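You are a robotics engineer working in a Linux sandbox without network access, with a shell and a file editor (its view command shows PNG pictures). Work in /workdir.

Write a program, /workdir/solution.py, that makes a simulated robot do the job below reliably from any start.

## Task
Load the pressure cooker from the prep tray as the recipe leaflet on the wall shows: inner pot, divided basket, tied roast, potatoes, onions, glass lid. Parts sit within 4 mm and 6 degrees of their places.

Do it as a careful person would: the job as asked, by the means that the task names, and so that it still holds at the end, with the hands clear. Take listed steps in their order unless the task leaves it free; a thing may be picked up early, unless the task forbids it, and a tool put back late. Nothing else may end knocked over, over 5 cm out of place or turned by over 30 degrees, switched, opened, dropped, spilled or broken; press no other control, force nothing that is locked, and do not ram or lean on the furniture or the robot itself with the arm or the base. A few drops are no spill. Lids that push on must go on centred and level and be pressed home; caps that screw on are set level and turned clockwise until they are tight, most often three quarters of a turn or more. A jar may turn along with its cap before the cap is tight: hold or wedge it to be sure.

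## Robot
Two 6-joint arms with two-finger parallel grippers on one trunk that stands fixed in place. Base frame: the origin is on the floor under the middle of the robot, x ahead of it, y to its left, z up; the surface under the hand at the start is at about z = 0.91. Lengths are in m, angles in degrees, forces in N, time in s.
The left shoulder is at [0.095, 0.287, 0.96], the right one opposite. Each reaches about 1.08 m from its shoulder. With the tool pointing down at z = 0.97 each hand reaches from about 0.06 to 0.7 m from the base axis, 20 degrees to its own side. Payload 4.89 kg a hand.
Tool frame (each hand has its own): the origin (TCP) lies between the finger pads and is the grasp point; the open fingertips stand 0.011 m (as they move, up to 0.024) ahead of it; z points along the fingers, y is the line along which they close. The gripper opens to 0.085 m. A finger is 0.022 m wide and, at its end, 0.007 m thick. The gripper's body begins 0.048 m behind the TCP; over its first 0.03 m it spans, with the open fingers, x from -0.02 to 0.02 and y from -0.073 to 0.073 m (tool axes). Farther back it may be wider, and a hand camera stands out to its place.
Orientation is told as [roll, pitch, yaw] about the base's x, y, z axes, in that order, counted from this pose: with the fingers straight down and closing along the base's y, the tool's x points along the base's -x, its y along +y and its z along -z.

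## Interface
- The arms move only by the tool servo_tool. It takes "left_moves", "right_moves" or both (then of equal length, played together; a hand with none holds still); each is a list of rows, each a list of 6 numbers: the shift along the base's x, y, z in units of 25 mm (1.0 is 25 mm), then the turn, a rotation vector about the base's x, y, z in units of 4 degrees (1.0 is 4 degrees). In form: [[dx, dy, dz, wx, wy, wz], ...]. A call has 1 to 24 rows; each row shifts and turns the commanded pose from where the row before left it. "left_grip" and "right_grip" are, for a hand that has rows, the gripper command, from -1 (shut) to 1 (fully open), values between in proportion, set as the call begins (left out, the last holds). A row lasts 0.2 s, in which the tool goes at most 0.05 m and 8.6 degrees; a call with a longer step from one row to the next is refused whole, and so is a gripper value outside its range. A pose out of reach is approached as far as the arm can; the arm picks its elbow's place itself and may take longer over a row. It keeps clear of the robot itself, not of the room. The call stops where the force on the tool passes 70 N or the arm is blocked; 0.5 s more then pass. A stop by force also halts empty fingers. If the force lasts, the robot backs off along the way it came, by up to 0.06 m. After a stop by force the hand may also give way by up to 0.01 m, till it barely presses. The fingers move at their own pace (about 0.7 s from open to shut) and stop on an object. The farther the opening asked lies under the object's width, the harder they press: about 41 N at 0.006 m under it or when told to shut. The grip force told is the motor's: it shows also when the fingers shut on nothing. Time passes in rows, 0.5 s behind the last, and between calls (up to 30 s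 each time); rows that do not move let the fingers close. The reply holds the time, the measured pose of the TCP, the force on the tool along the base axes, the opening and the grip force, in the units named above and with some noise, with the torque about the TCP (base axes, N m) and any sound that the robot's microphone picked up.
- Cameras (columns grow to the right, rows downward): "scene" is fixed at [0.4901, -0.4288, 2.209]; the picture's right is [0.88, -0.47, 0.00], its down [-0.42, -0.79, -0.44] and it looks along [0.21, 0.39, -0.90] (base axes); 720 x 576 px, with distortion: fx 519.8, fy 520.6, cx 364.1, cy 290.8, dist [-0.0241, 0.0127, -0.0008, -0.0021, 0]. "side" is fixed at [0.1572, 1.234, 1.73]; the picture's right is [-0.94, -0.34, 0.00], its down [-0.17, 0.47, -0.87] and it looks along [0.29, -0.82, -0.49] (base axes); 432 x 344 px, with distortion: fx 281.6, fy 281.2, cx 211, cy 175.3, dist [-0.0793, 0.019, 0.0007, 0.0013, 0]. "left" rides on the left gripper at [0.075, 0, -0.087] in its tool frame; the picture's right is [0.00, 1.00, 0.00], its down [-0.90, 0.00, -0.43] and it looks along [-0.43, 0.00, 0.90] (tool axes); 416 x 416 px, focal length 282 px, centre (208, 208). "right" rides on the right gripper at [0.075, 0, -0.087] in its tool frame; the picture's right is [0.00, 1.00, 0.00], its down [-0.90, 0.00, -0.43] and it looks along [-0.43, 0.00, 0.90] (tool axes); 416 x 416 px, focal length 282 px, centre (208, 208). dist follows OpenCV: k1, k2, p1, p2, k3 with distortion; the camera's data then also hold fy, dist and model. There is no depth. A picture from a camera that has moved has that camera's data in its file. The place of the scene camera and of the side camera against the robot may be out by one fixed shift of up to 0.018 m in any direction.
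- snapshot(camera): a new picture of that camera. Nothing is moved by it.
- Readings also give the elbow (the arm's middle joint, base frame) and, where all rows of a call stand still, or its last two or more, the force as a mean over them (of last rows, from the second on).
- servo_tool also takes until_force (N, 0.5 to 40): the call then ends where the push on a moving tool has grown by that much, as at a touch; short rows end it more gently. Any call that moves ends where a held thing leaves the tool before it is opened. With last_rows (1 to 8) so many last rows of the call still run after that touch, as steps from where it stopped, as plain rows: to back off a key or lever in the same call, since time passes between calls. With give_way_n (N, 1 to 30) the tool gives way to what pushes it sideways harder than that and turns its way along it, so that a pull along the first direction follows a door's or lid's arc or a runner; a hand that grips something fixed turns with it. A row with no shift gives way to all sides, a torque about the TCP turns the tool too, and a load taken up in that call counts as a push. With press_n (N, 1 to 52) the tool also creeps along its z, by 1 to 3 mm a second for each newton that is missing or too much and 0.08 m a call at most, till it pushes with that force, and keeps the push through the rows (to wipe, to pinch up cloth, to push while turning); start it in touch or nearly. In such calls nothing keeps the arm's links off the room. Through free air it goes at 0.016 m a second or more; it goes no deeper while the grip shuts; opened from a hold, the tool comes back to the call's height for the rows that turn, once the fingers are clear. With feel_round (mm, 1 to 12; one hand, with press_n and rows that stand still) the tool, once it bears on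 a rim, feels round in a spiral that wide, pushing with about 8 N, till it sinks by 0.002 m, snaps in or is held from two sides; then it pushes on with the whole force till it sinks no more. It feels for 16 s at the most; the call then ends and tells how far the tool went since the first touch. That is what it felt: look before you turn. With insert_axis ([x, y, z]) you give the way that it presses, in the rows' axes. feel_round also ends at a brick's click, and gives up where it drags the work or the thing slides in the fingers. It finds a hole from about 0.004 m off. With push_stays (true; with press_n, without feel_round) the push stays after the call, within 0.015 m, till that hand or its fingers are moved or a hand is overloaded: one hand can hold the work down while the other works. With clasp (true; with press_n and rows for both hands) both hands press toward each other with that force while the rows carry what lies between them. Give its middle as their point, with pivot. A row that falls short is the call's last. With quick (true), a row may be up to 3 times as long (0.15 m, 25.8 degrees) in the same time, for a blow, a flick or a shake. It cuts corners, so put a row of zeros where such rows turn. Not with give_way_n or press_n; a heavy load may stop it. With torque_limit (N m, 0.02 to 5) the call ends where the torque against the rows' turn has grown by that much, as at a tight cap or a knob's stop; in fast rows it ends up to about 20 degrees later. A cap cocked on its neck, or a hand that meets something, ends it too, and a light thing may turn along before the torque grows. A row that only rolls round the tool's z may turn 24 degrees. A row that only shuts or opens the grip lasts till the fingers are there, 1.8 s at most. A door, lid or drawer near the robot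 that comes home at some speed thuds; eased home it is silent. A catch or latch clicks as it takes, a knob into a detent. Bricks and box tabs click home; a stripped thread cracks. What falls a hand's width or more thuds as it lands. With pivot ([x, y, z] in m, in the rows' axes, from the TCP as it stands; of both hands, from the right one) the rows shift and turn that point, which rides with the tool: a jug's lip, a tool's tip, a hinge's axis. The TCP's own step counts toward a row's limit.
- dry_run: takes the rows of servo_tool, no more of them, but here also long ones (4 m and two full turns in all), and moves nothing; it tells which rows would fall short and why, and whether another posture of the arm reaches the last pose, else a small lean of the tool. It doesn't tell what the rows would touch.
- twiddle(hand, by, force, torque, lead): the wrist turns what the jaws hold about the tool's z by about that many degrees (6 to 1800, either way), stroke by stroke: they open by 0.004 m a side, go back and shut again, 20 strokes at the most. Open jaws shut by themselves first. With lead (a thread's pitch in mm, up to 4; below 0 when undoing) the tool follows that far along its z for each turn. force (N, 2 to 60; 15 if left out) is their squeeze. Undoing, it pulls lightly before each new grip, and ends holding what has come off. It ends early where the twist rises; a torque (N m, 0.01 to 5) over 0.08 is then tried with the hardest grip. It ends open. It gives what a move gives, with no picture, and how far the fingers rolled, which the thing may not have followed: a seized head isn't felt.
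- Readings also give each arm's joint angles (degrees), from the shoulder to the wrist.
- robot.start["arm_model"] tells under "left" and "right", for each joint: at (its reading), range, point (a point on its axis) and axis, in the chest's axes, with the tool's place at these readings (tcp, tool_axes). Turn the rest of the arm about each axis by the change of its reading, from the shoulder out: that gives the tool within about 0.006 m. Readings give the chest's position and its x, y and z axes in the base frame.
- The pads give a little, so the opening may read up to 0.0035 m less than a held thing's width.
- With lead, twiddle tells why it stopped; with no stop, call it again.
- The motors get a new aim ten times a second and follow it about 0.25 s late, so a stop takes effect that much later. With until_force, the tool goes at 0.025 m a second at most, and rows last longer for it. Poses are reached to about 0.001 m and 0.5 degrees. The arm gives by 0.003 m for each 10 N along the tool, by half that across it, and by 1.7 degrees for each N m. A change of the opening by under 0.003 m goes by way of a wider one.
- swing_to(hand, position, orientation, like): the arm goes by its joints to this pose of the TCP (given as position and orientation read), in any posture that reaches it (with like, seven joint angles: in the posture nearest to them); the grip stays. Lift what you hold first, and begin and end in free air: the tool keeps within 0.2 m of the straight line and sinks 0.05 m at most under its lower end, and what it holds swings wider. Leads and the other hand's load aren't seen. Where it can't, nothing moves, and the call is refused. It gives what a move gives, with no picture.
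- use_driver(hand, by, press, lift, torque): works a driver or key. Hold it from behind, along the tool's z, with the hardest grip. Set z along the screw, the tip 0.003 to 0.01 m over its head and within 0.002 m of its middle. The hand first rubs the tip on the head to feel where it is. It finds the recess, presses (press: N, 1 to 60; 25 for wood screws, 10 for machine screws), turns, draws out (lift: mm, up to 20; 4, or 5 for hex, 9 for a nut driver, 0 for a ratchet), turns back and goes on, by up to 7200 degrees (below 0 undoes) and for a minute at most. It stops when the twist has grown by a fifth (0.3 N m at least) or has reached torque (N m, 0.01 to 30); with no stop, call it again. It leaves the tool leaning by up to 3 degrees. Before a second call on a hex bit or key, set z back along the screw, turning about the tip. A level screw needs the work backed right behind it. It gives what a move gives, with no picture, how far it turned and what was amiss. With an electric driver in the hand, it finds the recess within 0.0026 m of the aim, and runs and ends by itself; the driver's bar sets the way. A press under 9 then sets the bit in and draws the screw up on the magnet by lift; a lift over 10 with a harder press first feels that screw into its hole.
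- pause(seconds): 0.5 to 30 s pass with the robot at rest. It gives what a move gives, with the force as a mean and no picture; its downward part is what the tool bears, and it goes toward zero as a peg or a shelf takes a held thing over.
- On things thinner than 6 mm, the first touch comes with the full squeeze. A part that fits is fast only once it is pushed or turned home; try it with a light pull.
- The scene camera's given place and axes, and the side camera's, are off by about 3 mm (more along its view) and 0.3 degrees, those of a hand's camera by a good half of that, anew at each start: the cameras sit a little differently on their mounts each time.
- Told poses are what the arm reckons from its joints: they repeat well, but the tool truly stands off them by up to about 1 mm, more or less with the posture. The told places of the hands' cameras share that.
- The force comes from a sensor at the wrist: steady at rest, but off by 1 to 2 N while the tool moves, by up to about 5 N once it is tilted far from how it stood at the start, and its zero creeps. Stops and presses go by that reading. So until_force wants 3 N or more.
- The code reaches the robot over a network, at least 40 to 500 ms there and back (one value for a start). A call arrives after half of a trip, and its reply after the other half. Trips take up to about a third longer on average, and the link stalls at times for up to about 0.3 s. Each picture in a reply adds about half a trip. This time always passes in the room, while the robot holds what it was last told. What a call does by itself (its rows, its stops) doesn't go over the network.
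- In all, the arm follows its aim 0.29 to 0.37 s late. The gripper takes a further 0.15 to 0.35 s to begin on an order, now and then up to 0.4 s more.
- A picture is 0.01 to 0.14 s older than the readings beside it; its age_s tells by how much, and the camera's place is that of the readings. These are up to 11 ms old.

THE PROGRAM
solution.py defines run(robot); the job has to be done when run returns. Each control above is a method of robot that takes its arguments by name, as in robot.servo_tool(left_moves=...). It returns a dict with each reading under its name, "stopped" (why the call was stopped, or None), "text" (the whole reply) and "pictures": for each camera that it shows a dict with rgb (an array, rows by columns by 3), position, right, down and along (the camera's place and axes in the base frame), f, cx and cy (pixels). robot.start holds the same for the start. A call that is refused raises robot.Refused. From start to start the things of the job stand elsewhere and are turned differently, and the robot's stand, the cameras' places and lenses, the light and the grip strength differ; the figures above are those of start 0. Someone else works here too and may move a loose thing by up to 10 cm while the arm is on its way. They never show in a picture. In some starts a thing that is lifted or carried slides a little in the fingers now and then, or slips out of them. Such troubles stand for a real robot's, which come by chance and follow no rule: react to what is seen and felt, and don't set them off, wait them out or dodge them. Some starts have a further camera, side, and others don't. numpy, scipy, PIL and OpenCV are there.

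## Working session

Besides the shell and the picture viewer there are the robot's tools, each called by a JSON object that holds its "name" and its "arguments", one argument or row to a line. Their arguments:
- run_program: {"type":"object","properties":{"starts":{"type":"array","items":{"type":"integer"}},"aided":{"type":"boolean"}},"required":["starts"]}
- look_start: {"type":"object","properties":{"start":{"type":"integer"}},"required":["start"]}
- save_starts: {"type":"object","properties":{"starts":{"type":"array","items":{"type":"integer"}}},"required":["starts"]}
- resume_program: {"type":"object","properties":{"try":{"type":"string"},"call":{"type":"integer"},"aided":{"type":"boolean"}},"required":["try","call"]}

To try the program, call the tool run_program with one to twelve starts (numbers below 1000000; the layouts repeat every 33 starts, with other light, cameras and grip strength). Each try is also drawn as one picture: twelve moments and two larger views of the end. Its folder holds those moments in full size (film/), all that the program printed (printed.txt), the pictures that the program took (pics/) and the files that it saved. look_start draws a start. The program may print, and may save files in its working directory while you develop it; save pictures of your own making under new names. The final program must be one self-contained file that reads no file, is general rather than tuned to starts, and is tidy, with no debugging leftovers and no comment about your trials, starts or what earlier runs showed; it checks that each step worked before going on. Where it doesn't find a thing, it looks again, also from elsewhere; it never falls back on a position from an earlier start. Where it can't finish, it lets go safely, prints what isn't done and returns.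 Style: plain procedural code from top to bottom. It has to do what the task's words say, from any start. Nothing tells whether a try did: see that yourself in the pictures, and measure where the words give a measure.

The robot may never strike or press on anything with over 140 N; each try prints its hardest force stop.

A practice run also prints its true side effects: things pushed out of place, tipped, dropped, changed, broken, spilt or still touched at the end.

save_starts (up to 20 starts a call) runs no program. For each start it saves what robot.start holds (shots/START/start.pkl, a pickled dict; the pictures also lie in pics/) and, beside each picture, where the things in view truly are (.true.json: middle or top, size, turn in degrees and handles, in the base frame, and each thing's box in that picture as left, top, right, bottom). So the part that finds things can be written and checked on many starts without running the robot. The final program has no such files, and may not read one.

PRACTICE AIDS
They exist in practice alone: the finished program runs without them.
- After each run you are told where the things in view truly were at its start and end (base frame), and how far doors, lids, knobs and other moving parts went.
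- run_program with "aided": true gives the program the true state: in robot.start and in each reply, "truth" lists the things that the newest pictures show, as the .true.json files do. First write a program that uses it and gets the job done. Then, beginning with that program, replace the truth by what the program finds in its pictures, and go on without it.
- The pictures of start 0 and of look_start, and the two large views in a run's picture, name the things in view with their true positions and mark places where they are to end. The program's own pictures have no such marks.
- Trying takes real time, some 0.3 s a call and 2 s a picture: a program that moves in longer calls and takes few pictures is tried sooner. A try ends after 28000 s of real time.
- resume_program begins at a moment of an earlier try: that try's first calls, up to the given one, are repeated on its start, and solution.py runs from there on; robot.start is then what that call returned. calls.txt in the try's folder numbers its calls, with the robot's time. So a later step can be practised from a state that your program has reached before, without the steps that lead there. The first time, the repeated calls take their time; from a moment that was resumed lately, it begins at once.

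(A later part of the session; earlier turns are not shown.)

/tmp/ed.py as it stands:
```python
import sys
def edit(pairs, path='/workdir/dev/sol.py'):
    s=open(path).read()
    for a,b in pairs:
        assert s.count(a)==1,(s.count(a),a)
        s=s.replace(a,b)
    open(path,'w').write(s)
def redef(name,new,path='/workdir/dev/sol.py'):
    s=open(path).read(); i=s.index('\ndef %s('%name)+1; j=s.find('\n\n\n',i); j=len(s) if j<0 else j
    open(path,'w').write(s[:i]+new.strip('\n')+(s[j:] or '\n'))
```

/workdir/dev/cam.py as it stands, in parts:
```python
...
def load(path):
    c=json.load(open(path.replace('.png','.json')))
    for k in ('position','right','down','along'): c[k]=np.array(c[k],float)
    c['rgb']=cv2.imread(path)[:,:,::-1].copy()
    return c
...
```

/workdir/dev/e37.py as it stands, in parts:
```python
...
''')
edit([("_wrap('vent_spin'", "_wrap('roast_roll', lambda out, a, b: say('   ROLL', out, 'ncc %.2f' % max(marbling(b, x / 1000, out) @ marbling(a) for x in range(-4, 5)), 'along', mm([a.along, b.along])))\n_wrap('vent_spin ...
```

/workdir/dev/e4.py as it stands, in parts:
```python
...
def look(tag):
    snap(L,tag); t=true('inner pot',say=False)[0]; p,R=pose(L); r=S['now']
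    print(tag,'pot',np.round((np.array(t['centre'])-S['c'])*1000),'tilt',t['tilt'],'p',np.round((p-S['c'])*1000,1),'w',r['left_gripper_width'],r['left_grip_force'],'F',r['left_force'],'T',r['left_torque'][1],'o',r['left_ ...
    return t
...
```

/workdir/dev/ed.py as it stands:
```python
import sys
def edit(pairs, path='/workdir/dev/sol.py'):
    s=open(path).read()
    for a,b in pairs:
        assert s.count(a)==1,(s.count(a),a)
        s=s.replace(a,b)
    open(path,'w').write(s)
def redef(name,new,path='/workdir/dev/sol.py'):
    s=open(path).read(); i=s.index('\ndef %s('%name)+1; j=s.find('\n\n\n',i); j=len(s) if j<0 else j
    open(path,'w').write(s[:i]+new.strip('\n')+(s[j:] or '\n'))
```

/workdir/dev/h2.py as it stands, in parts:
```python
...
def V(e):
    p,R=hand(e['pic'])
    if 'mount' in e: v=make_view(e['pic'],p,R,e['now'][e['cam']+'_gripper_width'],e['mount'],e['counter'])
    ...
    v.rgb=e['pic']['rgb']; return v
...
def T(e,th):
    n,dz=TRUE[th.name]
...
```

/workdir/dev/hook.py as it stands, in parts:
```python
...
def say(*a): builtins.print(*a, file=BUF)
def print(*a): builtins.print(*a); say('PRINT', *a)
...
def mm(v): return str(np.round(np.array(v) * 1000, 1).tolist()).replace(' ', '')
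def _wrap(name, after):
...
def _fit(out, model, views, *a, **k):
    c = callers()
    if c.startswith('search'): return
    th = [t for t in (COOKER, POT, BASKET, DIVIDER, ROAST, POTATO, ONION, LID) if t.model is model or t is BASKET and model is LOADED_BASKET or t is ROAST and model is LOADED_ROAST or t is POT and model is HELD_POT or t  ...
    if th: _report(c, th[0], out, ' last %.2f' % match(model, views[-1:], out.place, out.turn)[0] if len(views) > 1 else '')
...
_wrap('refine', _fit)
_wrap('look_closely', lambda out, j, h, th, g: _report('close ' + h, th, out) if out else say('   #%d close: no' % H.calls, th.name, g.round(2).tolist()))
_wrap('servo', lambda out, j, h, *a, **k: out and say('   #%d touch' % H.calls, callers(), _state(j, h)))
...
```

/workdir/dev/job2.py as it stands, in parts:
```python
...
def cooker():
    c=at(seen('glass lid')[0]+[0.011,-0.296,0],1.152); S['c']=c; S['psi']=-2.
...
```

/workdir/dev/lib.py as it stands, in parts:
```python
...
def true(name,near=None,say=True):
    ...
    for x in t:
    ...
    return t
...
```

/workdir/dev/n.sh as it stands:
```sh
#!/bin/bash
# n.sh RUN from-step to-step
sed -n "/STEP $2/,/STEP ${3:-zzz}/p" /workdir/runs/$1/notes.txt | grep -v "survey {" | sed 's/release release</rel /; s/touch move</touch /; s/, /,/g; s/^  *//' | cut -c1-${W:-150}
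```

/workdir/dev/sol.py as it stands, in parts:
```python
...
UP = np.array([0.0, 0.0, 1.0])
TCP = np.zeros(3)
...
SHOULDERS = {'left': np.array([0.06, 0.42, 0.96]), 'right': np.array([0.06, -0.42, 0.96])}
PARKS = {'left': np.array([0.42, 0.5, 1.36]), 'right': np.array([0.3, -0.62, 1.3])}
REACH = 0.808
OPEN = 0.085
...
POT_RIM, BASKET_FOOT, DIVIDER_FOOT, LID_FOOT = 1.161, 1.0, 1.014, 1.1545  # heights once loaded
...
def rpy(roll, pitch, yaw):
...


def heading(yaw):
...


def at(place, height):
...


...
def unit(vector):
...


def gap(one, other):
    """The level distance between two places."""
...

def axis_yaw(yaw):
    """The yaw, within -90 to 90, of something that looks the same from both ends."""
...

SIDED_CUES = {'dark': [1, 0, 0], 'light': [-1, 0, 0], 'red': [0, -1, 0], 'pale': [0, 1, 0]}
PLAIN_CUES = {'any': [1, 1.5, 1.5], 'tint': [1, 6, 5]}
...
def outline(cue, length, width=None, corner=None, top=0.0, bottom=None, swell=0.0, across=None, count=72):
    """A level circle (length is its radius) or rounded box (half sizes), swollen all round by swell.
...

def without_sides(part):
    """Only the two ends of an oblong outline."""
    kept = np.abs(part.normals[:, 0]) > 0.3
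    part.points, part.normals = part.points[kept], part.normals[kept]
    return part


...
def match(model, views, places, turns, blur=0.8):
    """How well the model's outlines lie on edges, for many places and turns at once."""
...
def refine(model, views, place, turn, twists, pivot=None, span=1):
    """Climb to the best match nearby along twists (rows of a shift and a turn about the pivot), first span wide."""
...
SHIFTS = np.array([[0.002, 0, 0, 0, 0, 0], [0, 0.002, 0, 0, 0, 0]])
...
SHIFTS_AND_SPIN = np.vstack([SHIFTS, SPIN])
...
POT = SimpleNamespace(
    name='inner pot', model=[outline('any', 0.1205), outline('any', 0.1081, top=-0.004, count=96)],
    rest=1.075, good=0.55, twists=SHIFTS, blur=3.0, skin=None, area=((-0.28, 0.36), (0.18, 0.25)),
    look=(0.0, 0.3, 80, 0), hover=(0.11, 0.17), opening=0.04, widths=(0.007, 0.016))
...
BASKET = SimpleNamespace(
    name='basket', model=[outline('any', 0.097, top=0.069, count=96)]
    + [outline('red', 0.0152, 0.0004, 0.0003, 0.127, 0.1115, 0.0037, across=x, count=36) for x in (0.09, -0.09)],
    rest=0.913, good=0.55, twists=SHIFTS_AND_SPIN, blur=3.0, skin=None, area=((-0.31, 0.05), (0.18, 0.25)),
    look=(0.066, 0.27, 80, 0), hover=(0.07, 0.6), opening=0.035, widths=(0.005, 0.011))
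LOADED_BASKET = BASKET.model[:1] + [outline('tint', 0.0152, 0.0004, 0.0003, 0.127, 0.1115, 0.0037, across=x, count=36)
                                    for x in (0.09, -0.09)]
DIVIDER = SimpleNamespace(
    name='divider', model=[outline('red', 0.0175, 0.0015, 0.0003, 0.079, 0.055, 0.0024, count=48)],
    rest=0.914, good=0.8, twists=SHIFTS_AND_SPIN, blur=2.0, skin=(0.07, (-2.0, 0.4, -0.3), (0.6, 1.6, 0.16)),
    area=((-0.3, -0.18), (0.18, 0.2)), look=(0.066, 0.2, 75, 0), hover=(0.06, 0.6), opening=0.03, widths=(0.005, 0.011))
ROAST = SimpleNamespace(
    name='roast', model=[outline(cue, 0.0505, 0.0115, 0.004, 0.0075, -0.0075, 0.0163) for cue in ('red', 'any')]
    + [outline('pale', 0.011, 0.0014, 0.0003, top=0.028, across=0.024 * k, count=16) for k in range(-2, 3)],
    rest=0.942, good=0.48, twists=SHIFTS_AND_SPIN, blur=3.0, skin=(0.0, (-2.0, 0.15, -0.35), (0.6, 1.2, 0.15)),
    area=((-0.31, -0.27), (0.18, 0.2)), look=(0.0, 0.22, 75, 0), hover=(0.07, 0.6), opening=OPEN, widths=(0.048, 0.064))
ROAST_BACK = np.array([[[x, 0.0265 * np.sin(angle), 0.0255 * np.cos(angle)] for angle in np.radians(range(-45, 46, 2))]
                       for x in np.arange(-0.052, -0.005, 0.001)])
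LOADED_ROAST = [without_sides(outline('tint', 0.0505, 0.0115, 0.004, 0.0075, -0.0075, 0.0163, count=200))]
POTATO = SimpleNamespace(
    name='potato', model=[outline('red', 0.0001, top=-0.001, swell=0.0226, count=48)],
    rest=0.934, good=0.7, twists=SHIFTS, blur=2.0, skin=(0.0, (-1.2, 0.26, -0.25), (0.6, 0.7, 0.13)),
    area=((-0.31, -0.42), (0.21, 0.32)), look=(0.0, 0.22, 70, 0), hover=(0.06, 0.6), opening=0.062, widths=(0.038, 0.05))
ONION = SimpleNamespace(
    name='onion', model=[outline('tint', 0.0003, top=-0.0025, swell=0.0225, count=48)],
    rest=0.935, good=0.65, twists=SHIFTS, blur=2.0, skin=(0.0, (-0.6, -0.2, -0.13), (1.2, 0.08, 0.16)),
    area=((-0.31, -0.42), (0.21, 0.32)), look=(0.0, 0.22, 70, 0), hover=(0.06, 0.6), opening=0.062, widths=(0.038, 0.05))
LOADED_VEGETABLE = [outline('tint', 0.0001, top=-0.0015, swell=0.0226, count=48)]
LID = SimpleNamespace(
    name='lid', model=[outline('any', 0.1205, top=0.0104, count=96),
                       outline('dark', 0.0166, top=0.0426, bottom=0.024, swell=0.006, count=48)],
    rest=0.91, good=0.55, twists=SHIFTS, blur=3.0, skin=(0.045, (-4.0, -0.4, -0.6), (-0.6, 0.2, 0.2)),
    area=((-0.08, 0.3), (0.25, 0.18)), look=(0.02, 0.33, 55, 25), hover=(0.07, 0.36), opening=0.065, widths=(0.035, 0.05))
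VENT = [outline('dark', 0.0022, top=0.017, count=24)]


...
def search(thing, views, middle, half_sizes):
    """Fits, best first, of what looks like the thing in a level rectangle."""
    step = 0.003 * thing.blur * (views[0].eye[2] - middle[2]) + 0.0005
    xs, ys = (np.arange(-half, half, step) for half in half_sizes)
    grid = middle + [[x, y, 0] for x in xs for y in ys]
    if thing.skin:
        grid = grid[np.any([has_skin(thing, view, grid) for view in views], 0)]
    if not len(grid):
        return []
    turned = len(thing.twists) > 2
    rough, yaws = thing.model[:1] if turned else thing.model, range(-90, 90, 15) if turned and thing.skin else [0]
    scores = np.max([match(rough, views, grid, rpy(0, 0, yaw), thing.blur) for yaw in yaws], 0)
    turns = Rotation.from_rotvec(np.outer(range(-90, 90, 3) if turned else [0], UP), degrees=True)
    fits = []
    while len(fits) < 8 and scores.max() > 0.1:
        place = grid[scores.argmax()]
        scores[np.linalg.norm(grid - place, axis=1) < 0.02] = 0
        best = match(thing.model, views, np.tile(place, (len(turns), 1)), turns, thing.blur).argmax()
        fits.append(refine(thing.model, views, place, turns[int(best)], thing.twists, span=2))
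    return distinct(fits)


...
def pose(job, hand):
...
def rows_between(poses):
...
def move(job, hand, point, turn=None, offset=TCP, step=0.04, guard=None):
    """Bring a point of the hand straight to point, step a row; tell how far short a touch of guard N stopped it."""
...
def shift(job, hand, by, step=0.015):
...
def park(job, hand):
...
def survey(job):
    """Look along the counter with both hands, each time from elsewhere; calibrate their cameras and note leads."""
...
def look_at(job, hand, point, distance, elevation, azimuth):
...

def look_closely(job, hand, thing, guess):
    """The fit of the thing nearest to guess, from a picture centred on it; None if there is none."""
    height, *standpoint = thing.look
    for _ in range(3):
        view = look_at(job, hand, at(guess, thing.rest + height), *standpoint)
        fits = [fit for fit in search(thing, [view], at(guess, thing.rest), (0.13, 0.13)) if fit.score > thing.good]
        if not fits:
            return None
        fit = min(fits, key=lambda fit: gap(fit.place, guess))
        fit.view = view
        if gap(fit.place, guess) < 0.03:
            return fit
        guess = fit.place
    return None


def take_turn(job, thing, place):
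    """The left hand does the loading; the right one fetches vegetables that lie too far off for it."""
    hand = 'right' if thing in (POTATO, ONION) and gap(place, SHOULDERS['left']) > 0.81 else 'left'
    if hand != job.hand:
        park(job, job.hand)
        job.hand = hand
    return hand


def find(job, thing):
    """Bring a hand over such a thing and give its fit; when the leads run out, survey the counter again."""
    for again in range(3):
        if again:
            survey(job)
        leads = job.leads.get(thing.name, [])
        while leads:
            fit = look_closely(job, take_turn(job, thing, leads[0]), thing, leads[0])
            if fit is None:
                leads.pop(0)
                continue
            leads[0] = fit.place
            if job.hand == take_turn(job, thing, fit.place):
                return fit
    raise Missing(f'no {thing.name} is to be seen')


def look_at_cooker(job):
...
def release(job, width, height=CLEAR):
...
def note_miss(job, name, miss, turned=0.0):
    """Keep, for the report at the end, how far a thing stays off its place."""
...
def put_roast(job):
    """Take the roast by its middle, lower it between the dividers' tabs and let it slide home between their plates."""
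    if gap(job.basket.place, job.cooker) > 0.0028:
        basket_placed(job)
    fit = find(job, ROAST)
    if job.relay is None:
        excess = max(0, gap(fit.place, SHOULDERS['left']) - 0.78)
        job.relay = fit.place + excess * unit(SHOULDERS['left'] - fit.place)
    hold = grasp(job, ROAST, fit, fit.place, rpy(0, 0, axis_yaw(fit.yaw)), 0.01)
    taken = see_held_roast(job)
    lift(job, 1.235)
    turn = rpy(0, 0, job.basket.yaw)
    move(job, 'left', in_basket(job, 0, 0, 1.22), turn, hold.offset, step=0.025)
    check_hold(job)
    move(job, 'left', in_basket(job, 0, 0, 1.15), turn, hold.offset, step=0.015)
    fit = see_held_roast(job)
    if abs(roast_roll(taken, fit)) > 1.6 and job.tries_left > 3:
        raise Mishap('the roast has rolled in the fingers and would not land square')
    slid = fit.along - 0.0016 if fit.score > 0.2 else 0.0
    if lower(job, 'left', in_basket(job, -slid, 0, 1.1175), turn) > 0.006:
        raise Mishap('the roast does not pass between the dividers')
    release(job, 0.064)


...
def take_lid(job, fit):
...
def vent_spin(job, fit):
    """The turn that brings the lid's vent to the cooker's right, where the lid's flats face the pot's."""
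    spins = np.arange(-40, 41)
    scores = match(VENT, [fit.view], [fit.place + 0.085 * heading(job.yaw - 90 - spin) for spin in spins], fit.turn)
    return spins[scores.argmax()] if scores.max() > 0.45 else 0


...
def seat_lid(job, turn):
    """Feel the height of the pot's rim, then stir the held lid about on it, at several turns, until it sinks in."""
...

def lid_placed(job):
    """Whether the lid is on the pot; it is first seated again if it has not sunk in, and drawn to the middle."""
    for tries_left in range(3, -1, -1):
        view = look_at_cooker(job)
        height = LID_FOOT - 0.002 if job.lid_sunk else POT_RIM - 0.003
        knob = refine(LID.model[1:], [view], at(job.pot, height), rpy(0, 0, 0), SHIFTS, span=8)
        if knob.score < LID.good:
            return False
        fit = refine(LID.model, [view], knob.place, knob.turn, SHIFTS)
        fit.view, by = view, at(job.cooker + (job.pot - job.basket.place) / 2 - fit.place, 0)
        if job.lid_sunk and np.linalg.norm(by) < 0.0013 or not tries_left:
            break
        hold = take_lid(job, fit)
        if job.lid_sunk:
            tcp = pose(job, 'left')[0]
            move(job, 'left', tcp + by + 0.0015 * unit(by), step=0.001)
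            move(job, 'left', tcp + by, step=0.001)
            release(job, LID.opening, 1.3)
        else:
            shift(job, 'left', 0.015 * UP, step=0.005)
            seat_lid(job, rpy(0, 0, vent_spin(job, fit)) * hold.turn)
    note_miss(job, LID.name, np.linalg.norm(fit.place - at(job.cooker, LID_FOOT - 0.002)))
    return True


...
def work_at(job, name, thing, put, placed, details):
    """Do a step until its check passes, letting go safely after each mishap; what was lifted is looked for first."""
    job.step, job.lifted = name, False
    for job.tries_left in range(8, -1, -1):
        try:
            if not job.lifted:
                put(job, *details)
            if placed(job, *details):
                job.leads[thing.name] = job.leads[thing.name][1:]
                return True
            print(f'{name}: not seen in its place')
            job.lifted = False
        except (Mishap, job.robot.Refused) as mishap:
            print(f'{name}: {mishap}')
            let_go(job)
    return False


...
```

```bash
cd /workdir && ls runs/037_start10/film | head -20; python3 - <<'EOF'
import cv2,glob,numpy as np
f=sorted(glob.glob('/workdir/runs/037_start10/film/*'))
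im=cv2.imread('/workdir/runs/037_start10/film.png'); print(im.shape)
cv2.imwrite('/workdir/view/a.png',cv2.resize(im[int(im.shape[0]*0.55):],None,fx=0.8,fy=0.8,interpolation=cv2.INTER_AREA))
EOF
```

```text
00_0s.png
01_32s.png
02_56s.png
03_91s.png
04_108s.png
05_137s.png
06_170s.png
07_213s.png
08_254s.png
09_319s.png
10_377s.png
11_459s.png
(1000, 1280, 3)
```

View /workdir/view/a.png

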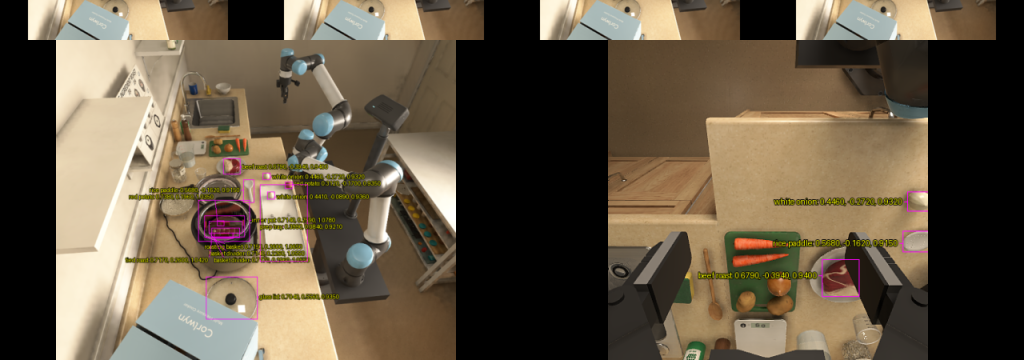

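```bash
cd /workdir && cat dev/sol.py > solution.py && cat >> solution.py <<'EOF'


def run(robot):
    job = SimpleNamespace(robot=robot, now=robot.start, hand='left', turns={hand: rpy(0, 0, 0) for hand in SHOULDERS})
    out = open('map.txt', 'w')
    park(job, 'right')
    move(job, 'left', np.array([0.45, 0.1, 1.22]), rpy(0, 0, 0))
    for p in ([0.3, -0.62, 1.3], [0.3, -0.8, 1.3], [0.1, -0.85, 1.3], [0.15, -0.95, 1.2]):
        move(job, 'right', np.array(p), rpy(0, 0, 0))
        print(p, job.now['right_elbow'], job.now['right_joint angles'], file=out)
        for x in (0.24, 0.28, 0.32, 0.36, 0.4):
            s = ''
            for pitch in (0, -14):
                for y in np.arange(-0.05, -0.36, -0.05):
                    poses = [pose(job, 'left')] + [(np.array([x, y, z]), rpy(0, pitch, 0)) for z in (1.22, 0.95)]
                    t = robot.dry_run(left_moves=rows_between(poses).tolist())['text']
                    s += ' .' if 'every row is in reach' in t else ' A' if 'other arm' in t else ' J' if 'joint' in t else ' B' if 'body' in t else ' X'
                s += '   '
            print(x, s, file=out)
    out.close()
EOF
```

```text
(no output)
```

{"name": "run_program", "arguments": {
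  "starts": [10],
  "aided": true
}}

```text
start 10: the program ran to its end; ended at 55 s after 286 calls; force stops 0; side effects: none; picture: runs/039_start10/film.png
truly, at the start (base frame, m): inner pot middle [0.436, 0.61, 0.992], turned -85.0 degrees; roasting basket middle [0.379, 0.36, 0.977], turned 114.0 degrees; basket divider middle [0.4, 0.114, 0.955], turned -91.0 degrees; basket divider middle [0.399, 0.069, 0.955], turned -91.0 degrees; tied roast middle [0.374, 0.003, 0.942], turned 177.0 degrees; red potato middle [0.351, -0.086, 0.935], turned -91.0 degrees; white onion middle [0.441, -0.089, 0.936], turned -91.0 degrees; red potato middle [0.312, -0.171, 0.935], turned -108.0 degrees; white onion middle [0.446, -0.272, 0.932], turned 44.0 degrees; glass lid middle [0.704, 0.556, 0.935], turned -90.0 degrees; minus key middle [0.56, 0.309, 1.068], slid to -0.0 (shut 0.0, open 0.002); plus key middle [0.557, 0.222, 1.068], slid to -0.0 (shut 0.0, open 0.002); rice paddle middle [0.568, -0.162, 0.915], turned -87.0 degrees; beef roast middle [0.679, -0.394, 0.94]; rice key middle [0.56, 0.301, 1.022], slid to -0.0 (shut 0.0, open 0.002); meat key middle [0.558, 0.266, 1.022], slid to -0.0 (shut 0.0, open 0.002)
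truly, at the end (base frame, m): inner pot middle [0.436, 0.61, 0.992], turned -85.0 degrees; roasting basket middle [0.379, 0.36, 0.977], turned 114.0 degrees; basket divider middle [0.4, 0.114, 0.955], turned -91.0 degrees; basket divider middle [0.399, 0.069, 0.955], turned -91.0 degrees; tied roast middle [0.374, 0.003, 0.942], turned 177.0 degrees; red potato middle [0.351, -0.086, 0.935], turned -91.0 degrees; white onion middle [0.441, -0.089, 0.936], turned -91.0 degrees; red potato middle [0.312, -0.171, 0.935], turned -108.0 degrees; white onion middle [0.446, -0.272, 0.932], turned 44.0 degrees; glass lid middle [0.704, 0.556, 0.935], turned -90.0 degrees; plus key middle [0.557, 0.222, 1.068], slid to -0.0 (shut 0.0, open 0.002); steam key middle [0.557, 0.23, 1.022], slid to -0.0 (shut 0.0, open 0.002); meat key middle [0.558, 0.266, 1.022], slid to -0.0 (shut 0.0, open 0.002); minus key middle [0.56, 0.309, 1.068], slid to -0.0 (shut 0.0, open 0.002); warm key middle [0.557, 0.23, 0.993], slid to -0.0 (shut 0.0, open 0.002); slow key middle [0.558, 0.266, 0.993], slid to -0.0 (shut 0.0, open 0.002)
truly, parts that move: minus key slides from 0 (shut) to 2 (open) mm: -0 at the start, -0 to -0 on the way, -0 at the end; plus key slides from 0 (shut) to 2 (open) mm: -0 at the start, -0 to -0 on the way, -0 at the end; rice key slides from 0 (shut) to 2 (open) mm: -0 at the start, -0 to -0 on the way, -0 at the end; meat key slides from 0 (shut) to 2 (open) mm: -0 at the start, -0 to -0 on the way, -0 at the end; steam key slides from 0 (shut) to 2 (open) mm: -0 at the start, -0 to -0 on the way, -0 at the end; sear key slides from 0 (shut) to 2 (open) mm: -0 at the start, -0 to -0 on the way, -0 at the end; warm key slides from 0 (shut) to 2 (open) mm: -0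 at the start, -0 to -0 on the way, -0 at the end; slow key slides from 0 (shut) to 2 (open) mm: -0 at the start, -0 to -0 on the way, -0 at the end
```

```bash
cd /workdir && cat runs/039_start10/map.txt; python3 - <<'EOF'
import glob,json,numpy as np
D={}
for f in glob.glob('/workdir/shots/*/pics/*scene*.true.json')+glob.glob('/workdir/shots/*/*scene*.true.json'):
    t=json.load(open(f)); t=t if isinstance(t,list) else t['things']
    for x in t:
        if x['name'] in('tied roast','basket divider','red potato','white onion','roasting basket'):
            c=x.get('centre') or x.get('middle'); D.setdefault(x['name'],[]).append((round(float(np.degrees(np.arctan2(c[1]-0.42,c[0]-0.06)))),round(c[0],2),round(c[1],2)))
for k,v in D.items(): print(k,len(v),sorted(v)[:6],'minx',min(a[1] for a in v))
EOF
```

```text
[0.3, -0.62, 1.3] [-0.0008, -0.2711, 1.3531] [-65.2, -22.3, 0.0, 83.4, 61.1, 90.0, -65.3]
0.24  . . A A A A A    . A A A A A A   
0.28  . . A A A A A    . . A A A A A   
0.32  . . . A A J J    . . A A A A J   
0.36  . . . . . J J    . . . . A A J   
0.4  . . . . . J J    . . . . . . J   
[0.3, -0.8, 1.3] [0.0589, -0.3898, 1.384] [-75.0, -3.9, 0.0, 70.2, 66.3, 90.0, -75.0]
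0.24  . . . . A A A    . . . . A A A   
0.28  . . . . A A A    . . . . A A A   
0.32  . . . . . A A    . . . . A A A   
0.36  . . . . . J J    . . . . . A A   
0.4  . . . . . J J    . . . . . . J   
[0.1, -0.85, 1.3] [0.077, -0.3752, 1.3821] [-102.8, -6.5, 0.0, 72.4, 65.9, 90.0, -102.8]
0.24  . . . . . A A    . . . . . A A   
0.28  . . . . . A X    . . . . . A A   
0.32  . . . . . J J    . . . . . A A   
0.36  . . . . . J J    . . . . . . J   
0.4  . . . . . J J    . . . . . . J   
[0.15, -0.95, 1.2] [0.0642, -0.4531, 1.384] [-94.8, 4.4, 0.0, 77.1, 81.4, 90.0, -94.8]
0.24  . . . . . A J    . . . . . A A   
0.28  . . . . . . J    . . . . . A J   
0.32  . . . . . J J    . . . . . . J   
0.36  . . . . . J J    . . . . . . J   
0.4  . . . . . J J    . . . . . . J   
roasting basket 33 [(-43, 0.42, 0.09), (-38, 0.41, 0.14), (-36, 0.51, 0.1), (-35, 0.45, 0.14), (-35, 0.46, 0.14), (-33, 0.46, 0.17)] minx 0.37
basket divider 66 [(-54, 0.45, -0.11), (-54, 0.47, -0.14), (-54, 0.47, -0.14), (-52, 0.47, -0.1), (-52, 0.47, -0.1), (-51, 0.45, -0.06)] minx 0.4
tied roast 33 [(-57, 0.45, -0.18), (-57, 0.47, -0.21), (-57, 0.47, -0.21), (-53, 0.37, 0.0), (-53, 0.45, -0.09), (-53, 0.46, -0.11)] minx 0.37
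red potato 66 [(-69, 0.4, -0.46), (-69, 0.43, -0.52), (-68, 0.4, -0.42), (-67, 0.31, -0.17), (-65, 0.43, -0.37), (-65, 0.47, -0.45)] minx 0.31
white onion 66 [(-65, 0.5, -0.51), (-64, 0.52, -0.51), (-63, 0.41, -0.27), (-61, 0.43, -0.26), (-61, 0.45, -0.27), (-61, 0.46, -0.28)] minx 0.39
```

```bash
cd /workdir && cat > dev/e40.py <<'EOF'
import sys; sys.path.insert(0,'/workdir/dev')
from ed import *
edit([
("'right': np.array([0.3, -0.62, 1.3])}", "'right': np.array([0.15, -0.85, 1.3])}"),
("""'red': [0, -1, 0], 'pale': [0, 1, 0]}""", """'red': [0, -1, 0], 'faint red': [0, -5, 0], 'pale': [0, 1, 0]}"""),
("""def without_sides(part):""", '''def basket_grips(cue):
    return [outline(cue, 0.0152, 0.0004, 0.0003, 0.127, 0.1115, 0.0037, across=x, count=36) for x in (0.09, -0.09)]


def divider_tab(cue, place=TCP):
    part = outline(cue, 0.0175, 0.0015, 0.0003, 0.079, 0.055, 0.0024, count=48)
    part.points += place
    return part


def without_sides(part):'''),
("""    name='basket', model=[outline('any', 0.097, top=0.069, count=96)]
    + [outline('red', 0.0152, 0.0004, 0.0003, 0.127, 0.1115, 0.0037, across=x, count=36) for x in (0.09, -0.09)],
""", """    name='basket', model=[outline('any', 0.097, top=0.069, count=96)] + basket_grips('red'),
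"""),
("""LOADED_BASKET = BASKET.model[:1] + [outline('tint', 0.0152, 0.0004, 0.0003, 0.127, 0.1115, 0.0037, across=x, count=36)
                                    for x in (0.09, -0.09)]
""", """LOADED_BASKET = BASKET.model[:1] + basket_grips('tint')
COVERED_BASKET = basket_grips('faint red') + [divider_tab('faint red', [0, y, 0.014]) for y in (0.035, -0.035)]
"""),
("""    name='divider', model=[outline('red', 0.0175, 0.0015, 0.0003, 0.079, 0.055, 0.0024, count=48)],
    rest=0.914, good=0.8, twists=SHIFTS_AND_SPIN, blur=2.0, skin=(0.07, (-2.0, 0.4, -0.3), (0.6, 1.6, 0.16)),
    area=((-0.3, -0.18), (0.18, 0.2)), look=(0.066, 0.2, 75, 0), hover=(0.06, 0.6), opening=0.03, widths=(0.005, 0.011))
""", """    name='divider', model=[divider_tab('red')], rest=0.914, good=0.8, twists=SHIFTS_AND_SPIN, blur=2.0,
    skin=(0.07, (-2.0, 0.4, -0.3), (0.6, 1.6, 0.16)), area=((-0.3, -0.18), (0.18, 0.2)), look=(0.066, 0.2, 75, 0),
    hover=(0.06, 0.6), opening=0.03, widths=(0.005, 0.011))
"""),
("""    area=((-0.31, -0.27), (0.18, 0.2)), look=(0.0, 0.22, 75, 0), hover=(0.07, 0.6), opening=OPEN, widths=(0.048, 0.064))
""", """    area=((-0.31, -0.27), (0.18, 0.2)), look=(0.0, 0.22, 75, 0), hover=(0.07, 0.6), opening=OPEN,
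    widths=(0.048, 0.064))
"""),
("""(0.6, 0.7, 0.13)),
    area=((-0.31, -0.42), (0.21, 0.32)), look=(0.0, 0.22, 70, 0), hover=(0.06, 0.6), opening=0.062, widths=(0.038, 0.05))
""", """(0.6, 0.7, 0.13)),
    area=((-0.31, -0.42), (0.21, 0.32)), look=(0.0, 0.22, 70, 0), hover=(0.06, 0.6), opening=0.062,
    widths=(0.038, 0.05))
"""),
("""(1.2, 0.08, 0.16)),
    area=((-0.31, -0.42), (0.21, 0.32)), look=(0.0, 0.22, 70, 0), hover=(0.06, 0.6), opening=0.062, widths=(0.038, 0.05))
""", """(1.2, 0.08, 0.16)),
    area=POTATO.area, look=POTATO.look, hover=POTATO.hover, opening=POTATO.opening, widths=POTATO.widths)
"""),
("""hover=(0.07, 0.36), opening=0.065, widths=(0.035, 0.05))
VENT = [outline('dark', 0.0022, top=0.017, count=24)]""", """hover=(0.07, 0.36), opening=0.065,
    widths=(0.035, 0.05))
VENT = [outline('dark', 0.0022, top=0.018, count=24)]"""),
("""    turns = Rotation.from_rotvec(np.outer(range(-90, 90, 3) if turned else [0], UP), degrees=True)
    fits = []
""", """    trials = np.array(list(itertools.product(range(-2, 3), range(-2, 3), range(-90, 90, 3))) if turned else [TCP])
    shifts, turns = step * trials * [1, 1, 0], Rotation.from_rotvec(trials * UP, degrees=True)
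    fits = []
"""),
("""        best = match(thing.model, views, np.tile(place, (len(turns), 1)), turns, thing.blur).argmax()
        fits.append(refine(thing.model, views, place, turns[int(best)], thing.twists, span=2))
""", """        best = int(match(thing.model, views, place + shifts, turns, 2.0).argmax())
        fits.append(refine(thing.model, views, place + shifts[best], turns[best], thing.twists, span=2))
"""),
("""def look_closely(job, hand, thing, guess):
    \"\"\"The fit of the thing nearest to guess, from a picture centred on it; None if there is none.\"\"\"
    height, *standpoint = thing.look
    for _ in range(3):
        view = look_at(job, hand, at(guess, thing.rest + height), *standpoint)
""", """def look_closely(job, hand, thing, guess, aside):
    \"\"\"The fit of the thing nearest to guess, from a picture centred on it; None if there is none.\"\"\"
    height, distance, elevation, azimuth = thing.look
    for _ in range(3):
        view = look_at(job, hand, at(guess, thing.rest + height), distance, elevation, azimuth + aside)
"""),
("""    for again in range(3):
        if again:
            survey(job)
""", """    for aside in (0, 25, -25):
        if aside:
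            survey(job)
"""),
("""take_turn(job, thing, leads[0]), thing, leads[0])""", """take_turn(job, thing, leads[0]), thing, leads[0], aside)"""),
("""    hand = 'right' if thing in (POTATO, ONION) and gap(place, SHOULDERS['left']) > 0.81 else 'left'
""", """    far_off = gap(place, SHOULDERS['left']) > 0.81 or place[1] < -0.22
    hand = 'right' if thing in (POTATO, ONION) and far_off else 'left'
"""),
("""        excess = max(0, gap(fit.place, SHOULDERS['left']) - 0.78)
        job.relay = fit.place + excess * unit(SHOULDERS['left'] - fit.place)
""", """        relay = np.maximum(fit.place, [0, -0.16, 0])
        job.relay = relay + max(0, gap(relay, SHOULDERS['left']) - 0.78) * unit(SHOULDERS['left'] - relay)
"""),
("""    spins = np.arange(-40, 41)
    scores = match(VENT, [fit.view], [fit.place + 0.085 * heading(job.yaw - 90 - spin) for spin in spins], fit.turn)
""", """    spins = np.arange(-40, 40, 0.5)
    scores = match(VENT, [fit.view], [fit.place + 0.085 * heading(job.yaw - 91.7 - spin) for spin in spins], fit.turn)
"""),
("""    for job.tries_left in range(8, -1, -1):
        try:
""", """    for tries_left in range(8, -1, -1):
        job.tries_left = tries_left
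        try:
"""),
])
redef('lid_placed', '''
def centring(job, lid):
    """The shift and spin of the seated lid that bring it, and the basket seen through it, into line with the cooker."""
    basket = refine(COVERED_BASKET, [lid.view], at(lid.place, BASKET_FOOT), rpy(0, 0, job.yaw), SHIFTS_AND_SPIN, span=3)
    if basket.score < 0.4 or gap(basket.place, lid.place) > 0.006:
        return at(job.cooker - lid.place, 0) - [0.0009, 0, 0], 0.0
    return at(job.cooker - (lid.place + 2 * basket.place) / 3, 0) - [0.0006, 0, 0], job.yaw - basket.yaw


def lid_placed(job):
    """Whether the lid is on the pot; it is first seated again if it has not sunk in, and centres the load."""
    for tries_left in range(4, -1, -1):
        view = look_at_cooker(job)
        start = at(job.pot, LID_FOOT if job.lid_sunk else POT_RIM - 0.001)
        knob = refine(LID.model[1:], [view], start, rpy(0, 0, 0), SHIFTS, span=8)
        if knob.score < LID.good or match(LID.model[:1], [view], knob.place, knob.turn, 2.0)[0] < 0.2:
            return False
        fit = refine(LID.model, [view], knob.place, knob.turn, SHIFTS)
        fit.view = view
        by, spin = centring(job, fit)
        if job.lid_sunk and np.linalg.norm(by) < 0.0012 and abs(spin) < 1.2 or not tries_left:
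            break
        hold = take_lid(job, fit)
        if job.lid_sunk:
            tcp, turn = pose(job, 'left')
            for slack in (1, 0):
                move(job, 'left', tcp + turn.apply(hold.offset) + by + slack * min(0.0015, gap(by, TCP)) * unit(by),
                     rpy(0, 0, spin + slack * np.clip(spin, -1, 1)) * turn, hold.offset, step=0.001)
            release(job, LID.opening, 1.3)
        else:
            shift(job, 'left', 0.015 * UP, step=0.005)
            seat_lid(job, rpy(0, 0, vent_spin(job, fit)) * hold.turn)
    note_miss(job, LID.name, np.linalg.norm(fit.place - at(job.cooker, LID_FOOT)), spin)
    return True
''')
edit([("_wrap('look_closely', lambda out, j, h, th, g:", "_wrap('centring', lambda out, *a: say('   centring', mm(out[0]), '%.1f' % out[1]))\n_wrap('look_closely', lambda out, j, h, th, g, a:"),
("model is LOADED_BASKET or", "(model is LOADED_BASKET or model is COVERED_BASKET) or")], '/workdir/dev/hook.py')
EOF
python3 dev/e40.py && awk 'length>120{print FILENAME": "FNR": "length}' dev/sol.py; W=170 dev/n.sh 037_start19 lid | grep -v "touch\|close left" | head -40
cat > dev/t37.py <<'EOF'
import sys,glob,time; sys.path.insert(0,'/workdir/dev')
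from h2 import *
# close looks of turned things + lid presence
for th,tag in ((BASKET,'find<put_basket'),(DIVIDER,'find<put_divider'),(ROAST,'find<put_roast')):
    sc=[];t0=time.time();bad=[]
    for d in sorted(glob.glob('/workdir/runs/02[58]_*')+glob.glob('/workdir/runs/03[47]*')):
        L=pickle.load(open(d+'/log.pkl','rb'))
        for e in [e for e in L if tag in e['tag'] and 'look_at' in e['tag']][:2]:
            v=V(e); aim=v.eye+v.axes[2]*th.look[1]
            t=sorted(T(e,th),key=lambda t:gap(t.place,aim))
            if not t or gap(t[0].place,aim)>0.12: continue
            F=[f for f in search(th,[v],at(aim,th.rest),(0.13,0.13)) if f.score>th.good]
            f=min(F,key=lambda f:gap(f.place,aim)) if F else None
            if f is None or gap(f.place,t[0].place)>0.004 or abs(axis_yaw(f.yaw-t[0].yaw))>2.5: bad.append((d[-11:],f and ((f.place-t[0].place)*1000).round(1).tolist(),t[0].tilt))
            else: sc.append(f.score)
    print(th.name,len(sc),np.sort(sc)[:4].round(2).tolist(),bad,'%.1fs each'%((time.time()-t0)/len(sc)))
S=[]
for d in sorted(glob.glob('/workdir/runs/02[58]_*')+glob.glob('/workdir/runs/03[47]*')):
    L=pickle.load(open(d+'/log.pkl','rb'))
    for e in [e for e in L if 'look_at_cooker<lid_placed' in e['tag']][-1:]+[e for e in L if 'pot_placed<basket_placed<put_lid' in e['tag']][-1:]:
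        v=V(e); p=T(e,POT)[0].place; on=[t for t in T(e,LID) if gap(t.place,p)<0.02]
        ks=[refine(LID.model[1:],[v],at(p,h),rpy(0,0,0),SHIFTS,span=8) for h in (LID_FOOT,POT_RIM-0.001)]
        S.append((bool(on),*[k.score for k in ks],*[match(LID.model[:1],[v],k.place,k.turn,2.0)[0] for k in ks]))
S=np.array(S); print(S[S[:,0]>0].min(0).round(2).tolist(),S[S[:,0]==0].max(0).round(2).tolist())
EOF
python3 dev/t37.py
```

```text
#504 STEP lid t1098
#506 pot_placed<basket_placed<put_lid inner pot score 1.33 err [-0.8,-0.7,-0.0] TRUE [0.0,0.0,1078.0] y-92 t0
#510 see_basket<basket_placed<put_lid basket score 1.11 err [-1.0,-0.5,0.0] yaw 0.7 TRUE [0.0,0.0,1065.0] y88 t0
vent -1
#516 grasp<take_lid<put_lid lid score 1.01 last 0.96 err [-0.5,-0.4,-0.5] TRUE [-10.0,296.0,935.0] y-90 t0
#519 shut t1123 p[-17.7,292.2,961.8] o[0.0,-24.8,25.1] F[-0.2,-0.2,2.7] w0.0449 g40 
#520 MISHAP move<shift<lift stopped in row 6 (left hand): the held thing left the tool;  t1126 p[-16.7,292.6,990.9] o[-0.1,-25.1,25.1] F[0.9,1.2,-0.7] w0.0000 g32 
PRINT lid: stopped in row 6 (left hand): the held thing left the tool; the commanded pose is now the measured one
#520 rel let_go t1126 p[-16.7,292.6,990.9] o[-0.1,-25.1,25.1] F[0.9,1.2,-0.7] w0.0000 g32 
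#526 lid_placed lid score 0.32 err [2.8,-292.5,247.5] TRUE [-9.0,296.0,935.0] y-90 t0
PRINT lid: not seen in its place
vent -1
#532 grasp<take_lid<put_lid lid score 1.02 last 0.96 err [-0.5,-0.2,-0.5] TRUE [-9.0,296.0,935.0] y-90 t0
#535 shut t1153 p[-16.9,292.9,961.7] o[0.0,-25.1,25.0] F[-3.8,-1.6,6.1] w0.0449 g40 
#536 MISHAP move<shift<lift stopped in row 6 (left hand): the held thing left the tool;  t1156 p[-16.5,293.1,991.0] o[-0.1,-25.3,25.0] F[1.4,0.7,-0.4] w0.0000 g33 
PRINT lid: stopped in row 6 (left hand): the held thing left the tool; the commanded pose is now the measured one
#536 rel let_go t1156 p[-16.5,293.1,991.0] o[-0.1,-25.3,25.0] F[1.4,0.7,-0.4] w0.0000 g33 
#542 lid_placed lid score 0.30 err [15.0,-295.4,247.5] TRUE [-11.0,296.0,935.0] y-91 t0
PRINT lid: not seen in its place
vent 0
#548 grasp<take_lid<put_lid lid score 1.01 last 0.95 err [0.2,-0.4,-0.5] TRUE [-11.0,296.0,935.0] y-91 t0
#551 shut t1183 p[-18.6,292.7,961.5] o[0.0,-24.9,25.1] F[-1.5,1.9,3.7] w0.0449 g40 
press 8 t1209 p[-6.7,-3.7,1213.4] o[-0.2,-25.6,25.0] F[2.3,2.7,3.7] w0.0444 g40 
press 48 t1220 p[-7.7,-4.3,1209.6] o[0.0,-25.4,24.8] F[1.5,-1.5,2.8] w0.0444 g39 
#564 rel seat_lid<put_lid t1220 p[-7.7,-4.3,1209.6] o[0.0,-25.4,24.8] F[1.5,-1.5,2.8] w0.0444 g39 
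#570 lid_placed lid score 1.20 err [-0.2,-0.4,-2.0] TRUE [-1.0,-1.0,1179.0] y-95 t0
#570 lid_placed lid score 0.88 err [-1.8,-0.5,-2.0] TRUE [-1.0,-1.0,1179.0] y-95 t0
#573 grasp<take_lid<lid_placed lid score 0.79 last 0.68 err [-1.6,-0.4,-2.0] TRUE [-1.0,-1.0,1179.0] y-95 t0
#576 shut t1241 p[-9.7,-5.2,1206.2] o[-0.3,-25.3,25.4] F[2.7,0.8,5.0] w0.0444 g40 
#578 rel lid_placed t1244 p[-6.5,-3.9,1206.2] o[-0.2,-25.0,24.8] F[-5.5,-1.1,4.8] w0.0444 g40 
#584 lid_placed lid score 1.22 err [-0.6,-0.3,-2.0] TRUE [2.0,0.0,1179.0] y-96 t0
#584 lid_placed lid score 0.95 err [-2.0,-0.3,-2.0] TRUE [2.0,0.0,1179.0] y-96 t0
PRINT The cooker is loaded.
basket 37 [0.62, 0.66, 0.67, 0.74] [('037_start16', [-1.1, -2.5, 1.0], 2), ('037_start16', [-0.8, -2.6, 1.0], 2), ('037_start17', [-0.0, -2.5, 1.0], 2)] 0.6s each
divider 68 [1.27, 1.28, 1.29, 1.3] [] 0.2s each
roast 36 [0.75, 0.79, 0.8, 0.8] [] 0.8s eachTraceback (most recent call last):
  File "/workdir/dev/t37.py", line 24, in <module>
    S=np.array(S); print(S[S[:,0]>0].min(0).round(2).tolist(),S[S[:,0]==0].max(0).round(2).tolist())
                                                              ~~~~~~~~~~~~~~~~^^^
    return umr_maximum(a, axis, None, out, keepdims, initial, where)
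ValueError: zero-size array to reduction operation maximum which has no identity
```

```bash
cd /workdir && cat > dev/t38.py <<'EOF'
import sys,glob,time; sys.path.insert(0,'/workdir/dev')
from h2 import *
S=[]
for d in sorted(glob.glob('/workdir/runs/02[58]_*')+glob.glob('/workdir/runs/03[47]*')):
    L=pickle.load(open(d+'/log.pkl','rb'))
    for e in [e for e in L if 'look_at_cooker<lid_placed' in e['tag']][-1:]+[e for e in L if 'pot_placed<basket_placed' in e['tag']][-1:]:
        v=V(e); p=T(e,POT)[0].place; on=[t for t in T(e,LID) if gap(t.place,p)<0.02]
        ks=[refine(LID.model[1:],[v],at(p,h),rpy(0,0,0),SHIFTS,span=8) for h in (LID_FOOT,POT_RIM-0.001)]
        S.append((bool(on),*[k.score for k in ks],*[match(LID.model[:1],[v],k.place,k.turn,2.0)[0] for k in ks]))
S=np.array(S); print(S[S[:,0]>0].min(0).round(2).tolist(),S[S[:,0]==0].max(0).round(2).tolist())
EOF
python3 dev/t38.py; W=150 dev/n.sh 037_start16 basket 'left div' | head -24;  W=150 dev/n.sh 037_start17 basket 'left div' | head -6; W=170 dev/n.sh 037_start17 'first onion' 'second onion' | grep -v "yaw -\?[0-9]*$"; grep -h "grasp<put_basket" runs/0[23]*/notes.txt | awk '{print $7/$5}' | sort -n | head -8 | tr '\n' ' '
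```

```text
[1.0, 1.04, 0.88, 1.15, 0.48] [0.0, 0.47, 0.43, 1.18, 0.86]
#46 STEP basket t134
#49 close left basket score 0.82 err [-1.1,-2.5,1.0] yaw 3.0 TRUE [-315.0,83.0,977.0] y81 t2
#52 grasp<put_basket basket score 0.68 last 0.49 err [-0.7,-2.8,1.0] yaw 3.1 TRUE [-315.0,83.0,977.0] y81 t2
PRINT basket: the basket is no longer where it was seen
#52 rel let_go t147 p[-405.4,89.7,1125.3] o[0.1,0.0,84.1] F[0.5,0.4,-0.1] w0.0355 g0 
#57 close left basket score 0.83 err [-0.8,-2.5,1.0] yaw 3.4 TRUE [-315.0,83.0,977.0] y81 t2
#60 grasp<put_basket basket score 0.69 last 0.50 err [-0.3,-2.8,1.0] yaw 3.3 TRUE [-315.0,83.0,977.0] y81 t2
PRINT basket: the basket is no longer where it was seen
#60 rel let_go t165 p[-405.0,89.6,1124.7] o[0.0,0.1,84.3] F[0.9,-0.4,0.2] w0.0348 g0 
#65 close left basket score 0.77 err [-0.4,-2.4,1.0] yaw -1.4 TRUE [-315.0,83.0,977.0] y81 t2
#68 grasp<put_basket basket score 0.69 last 0.60 err [-0.2,-2.9,1.0] yaw -1.5 TRUE [-315.0,83.0,977.0] y81 t2
#71 shut t190 p[-402.6,96.1,1055.1] o[-0.3,-0.3,79.1] F[-0.2,0.2,0.5] w0.0080 g39 
#79 rel put_basket t217 p[-83.0,1.3,1150.1] o[3.0,0.1,88.5] F[0.5,0.6,-0.2] w0.0080 g39 
#85 pot_placed<basket_placed inner pot score 1.19 err [0.4,-0.2,-0.0] TRUE [-1.0,0.0,1078.0] y-91 t0
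#89 see_basket<basket_placed basket score 0.85 err [0.0,-0.5,0.0] yaw -0.2 TRUE [2.0,-2.0,1065.0] y88 t0
#96 rel slide<basket_placed t251 p[76.1,-2.3,1139.7] o[-0.1,-15.9,-1.4] F[0.7,-0.4,1.0] w0.0380 g39 
#104 see_basket<basket_placed basket score 0.84 err [0.6,0.7,0.0] yaw 0.8 TRUE [0.0,0.0,1065.0] y88 t0
#104 STEP left divider t266
#59 STEP basket t155
#62 close left basket score 0.82 err [0.1,-2.5,1.0] yaw 3.1 TRUE [-343.0,63.0,977.0] y-91 t2
#65 grasp<put_basket basket score 0.75 last 0.84 err [-0.3,-1.5,1.0] yaw -2.3 TRUE [-343.0,63.0,977.0] y-91 t2
#68 shut t174 p[-432.6,66.7,1054.7] o[-0.3,-0.1,-93.3] F[-0.2,0.0,0.0] w0.0081 g42 
#76 touch lower<put_basket t200 p[-82.0,1.7,1149.3] o[-2.3,-0.1,-92.0] F[-1.4,1.1,-0.5] w0.0081 g41 
#78 rel put_basket t203 p[-81.9,1.8,1149.4] o[-3.2,-0.1,-92.0] F[0.2,0.3,-0.2] w0.0081 g42 
#242 STEP first onion t578
#245 close left onion score 1.22 err [0.1,-1.4,-1.0] TRUE [-255.0,-357.0,936.0] y-90 t0
#248 grasp<put_vegetable onion score 1.02 last 1.11 err [1.4,-1.4,-1.0] TRUE [-255.0,-357.0,936.0] y-90 t0
#251 shut t597 p[-255.5,-356.1,954.3] o[-9.0,-14.0,30.0] F[-0.8,1.4,3.3] w0.0448 g41 
#253 MISHAP move<lift<put_vegetable stopped in row 9 (left hand): the held thing left the tool;  t601 p[-255.0,-356.0,1071.8] o[-9.0,-14.1,30.1] F[0.2,1.3,0.9] w0.0000 g3
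PRINT first onion: stopped in row 9 (left hand): the held thing left the tool; the commanded pose is now the measured one
#253 rel let_go t601 p[-255.0,-356.0,1071.8] o[-9.0,-14.1,30.1] F[0.2,1.3,0.9] w0.0000 g32 
#261 see_basket<see_vegetables<vegetable_placed basket score 1.18 err [0.5,-1.4,0.0] yaw -0.6 TRUE [0.0,0.0,1065.0] y-92 t0
PRINT first onion: not seen in its place
#264 close left onion score 1.23 err [0.4,-1.1,-1.0] TRUE [-256.0,-357.0,936.0] y-89 t0
#267 grasp<put_vegetable onion score 1.02 last 1.10 err [1.6,-0.8,-1.0] TRUE [-256.0,-357.0,936.0] y-89 t0
#270 shut t639 p[-256.0,-356.2,953.3] o[-9.0,-14.3,29.9] F[-0.3,1.3,0.8] w0.0448 g42 
#276 rel put_vegetable t661 p[26.1,61.0,1056.5] o[-9.3,-14.1,72.2] F[-0.3,0.6,0.9] w0.0448 g42 
#284 see_basket<see_vegetables<vegetable_placed basket score 1.21 err [0.5,-1.4,0.0] yaw -0.6 TRUE [0.0,0.0,1065.0] y-92 t0
#284 veg onion score 0.89 rel [25.5,61.9] err [1.7,-1.8,-1.0] TRUE [27.0,61.0,1036.0] y-46 t0
#284 STEP second onion t679
0.720588 0.724638 0.769231 0.84058 0.864865 0.869565 0.892473 0.892473 
```

```bash
cd /workdir && python3 - <<'EOF'
import sys; sys.path.insert(0,'/workdir/dev')
from ed import *
edit([(" or match(LID.model[:1], [view], knob.place, knob.turn, 2.0)[0] < 0.2:", ":"),("if knob.score < LID.good:","if knob.score < 0.67:"),
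("hover=(0.07, 0.6), opening=0.035","hover=(0.07, 0.45), opening=0.035"),("rest=0.913, good=0.55","rest=0.913, good=0.5")])
EOF
grep -H "left the tool" runs/0*/notes.txt | grep MISHAP | sed 's/notes.txt: *//; s/runs.//; s/stopped in //; s/(.* hand): the held thing left the tool;//; s/ o\[.*//' | cut -c1-130; grep -l "left the tool" runs/0*/printed.txt | tr '\n' ' '; cat dev/sol.py dev/hook.py > solution.py; python3 -c "import solution"
```

```text
028_start37/#393 MISHAP move<slide<vegetable_placed row 3   t940 p[-26.9,65.8,1069.2]
028_start37/#409 MISHAP move<slide<vegetable_placed row 3   t978 p[-25.4,65.8,1069.3]
028_start44/#316 MISHAP move<slide<vegetable_placed row 2   t739 p[-20.3,67.7,1069.3]
028_start44/#330 MISHAP move<slide<vegetable_placed row 2   t774 p[-20.5,67.7,1069.2]
028_start44/#343 MISHAP move<slide<vegetable_placed row 2   t808 p[-19.8,67.5,1068.3]
028_start63/#362 MISHAP set_grip<slide<vegetable_placed row 1   t836 p[-23.2,66.0,1066.7]
037_start17/#253 MISHAP move<lift<put_vegetable row 9   t601 p[-255.0,-356.0,1071.8]
037_start19/#119 MISHAP move<lift<put_basket row 10  t261 p[-351.5,138.3,1195.6]
037_start19/#144 MISHAP move<put_basket row 8   t307 p[-265.2,8.6,1334.4]
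037_start19/#235 MISHAP move<shift<lift row 6   t479 p[-301.1,-155.4,1032.6]
037_start19/#520 MISHAP move<shift<lift row 6   t1126 p[-16.7,292.6,990.9]
037_start19/#536 MISHAP move<shift<lift row 6   t1156 p[-16.5,293.1,991.0]
runs/010_start1/printed.txt runs/010_start2/printed.txt runs/028_start37/printed.txt runs/028_start44/printed.txt runs/028_start63/printed.txt runs/037_start17/printed.txt runs/037_start19/printed.txt 
```

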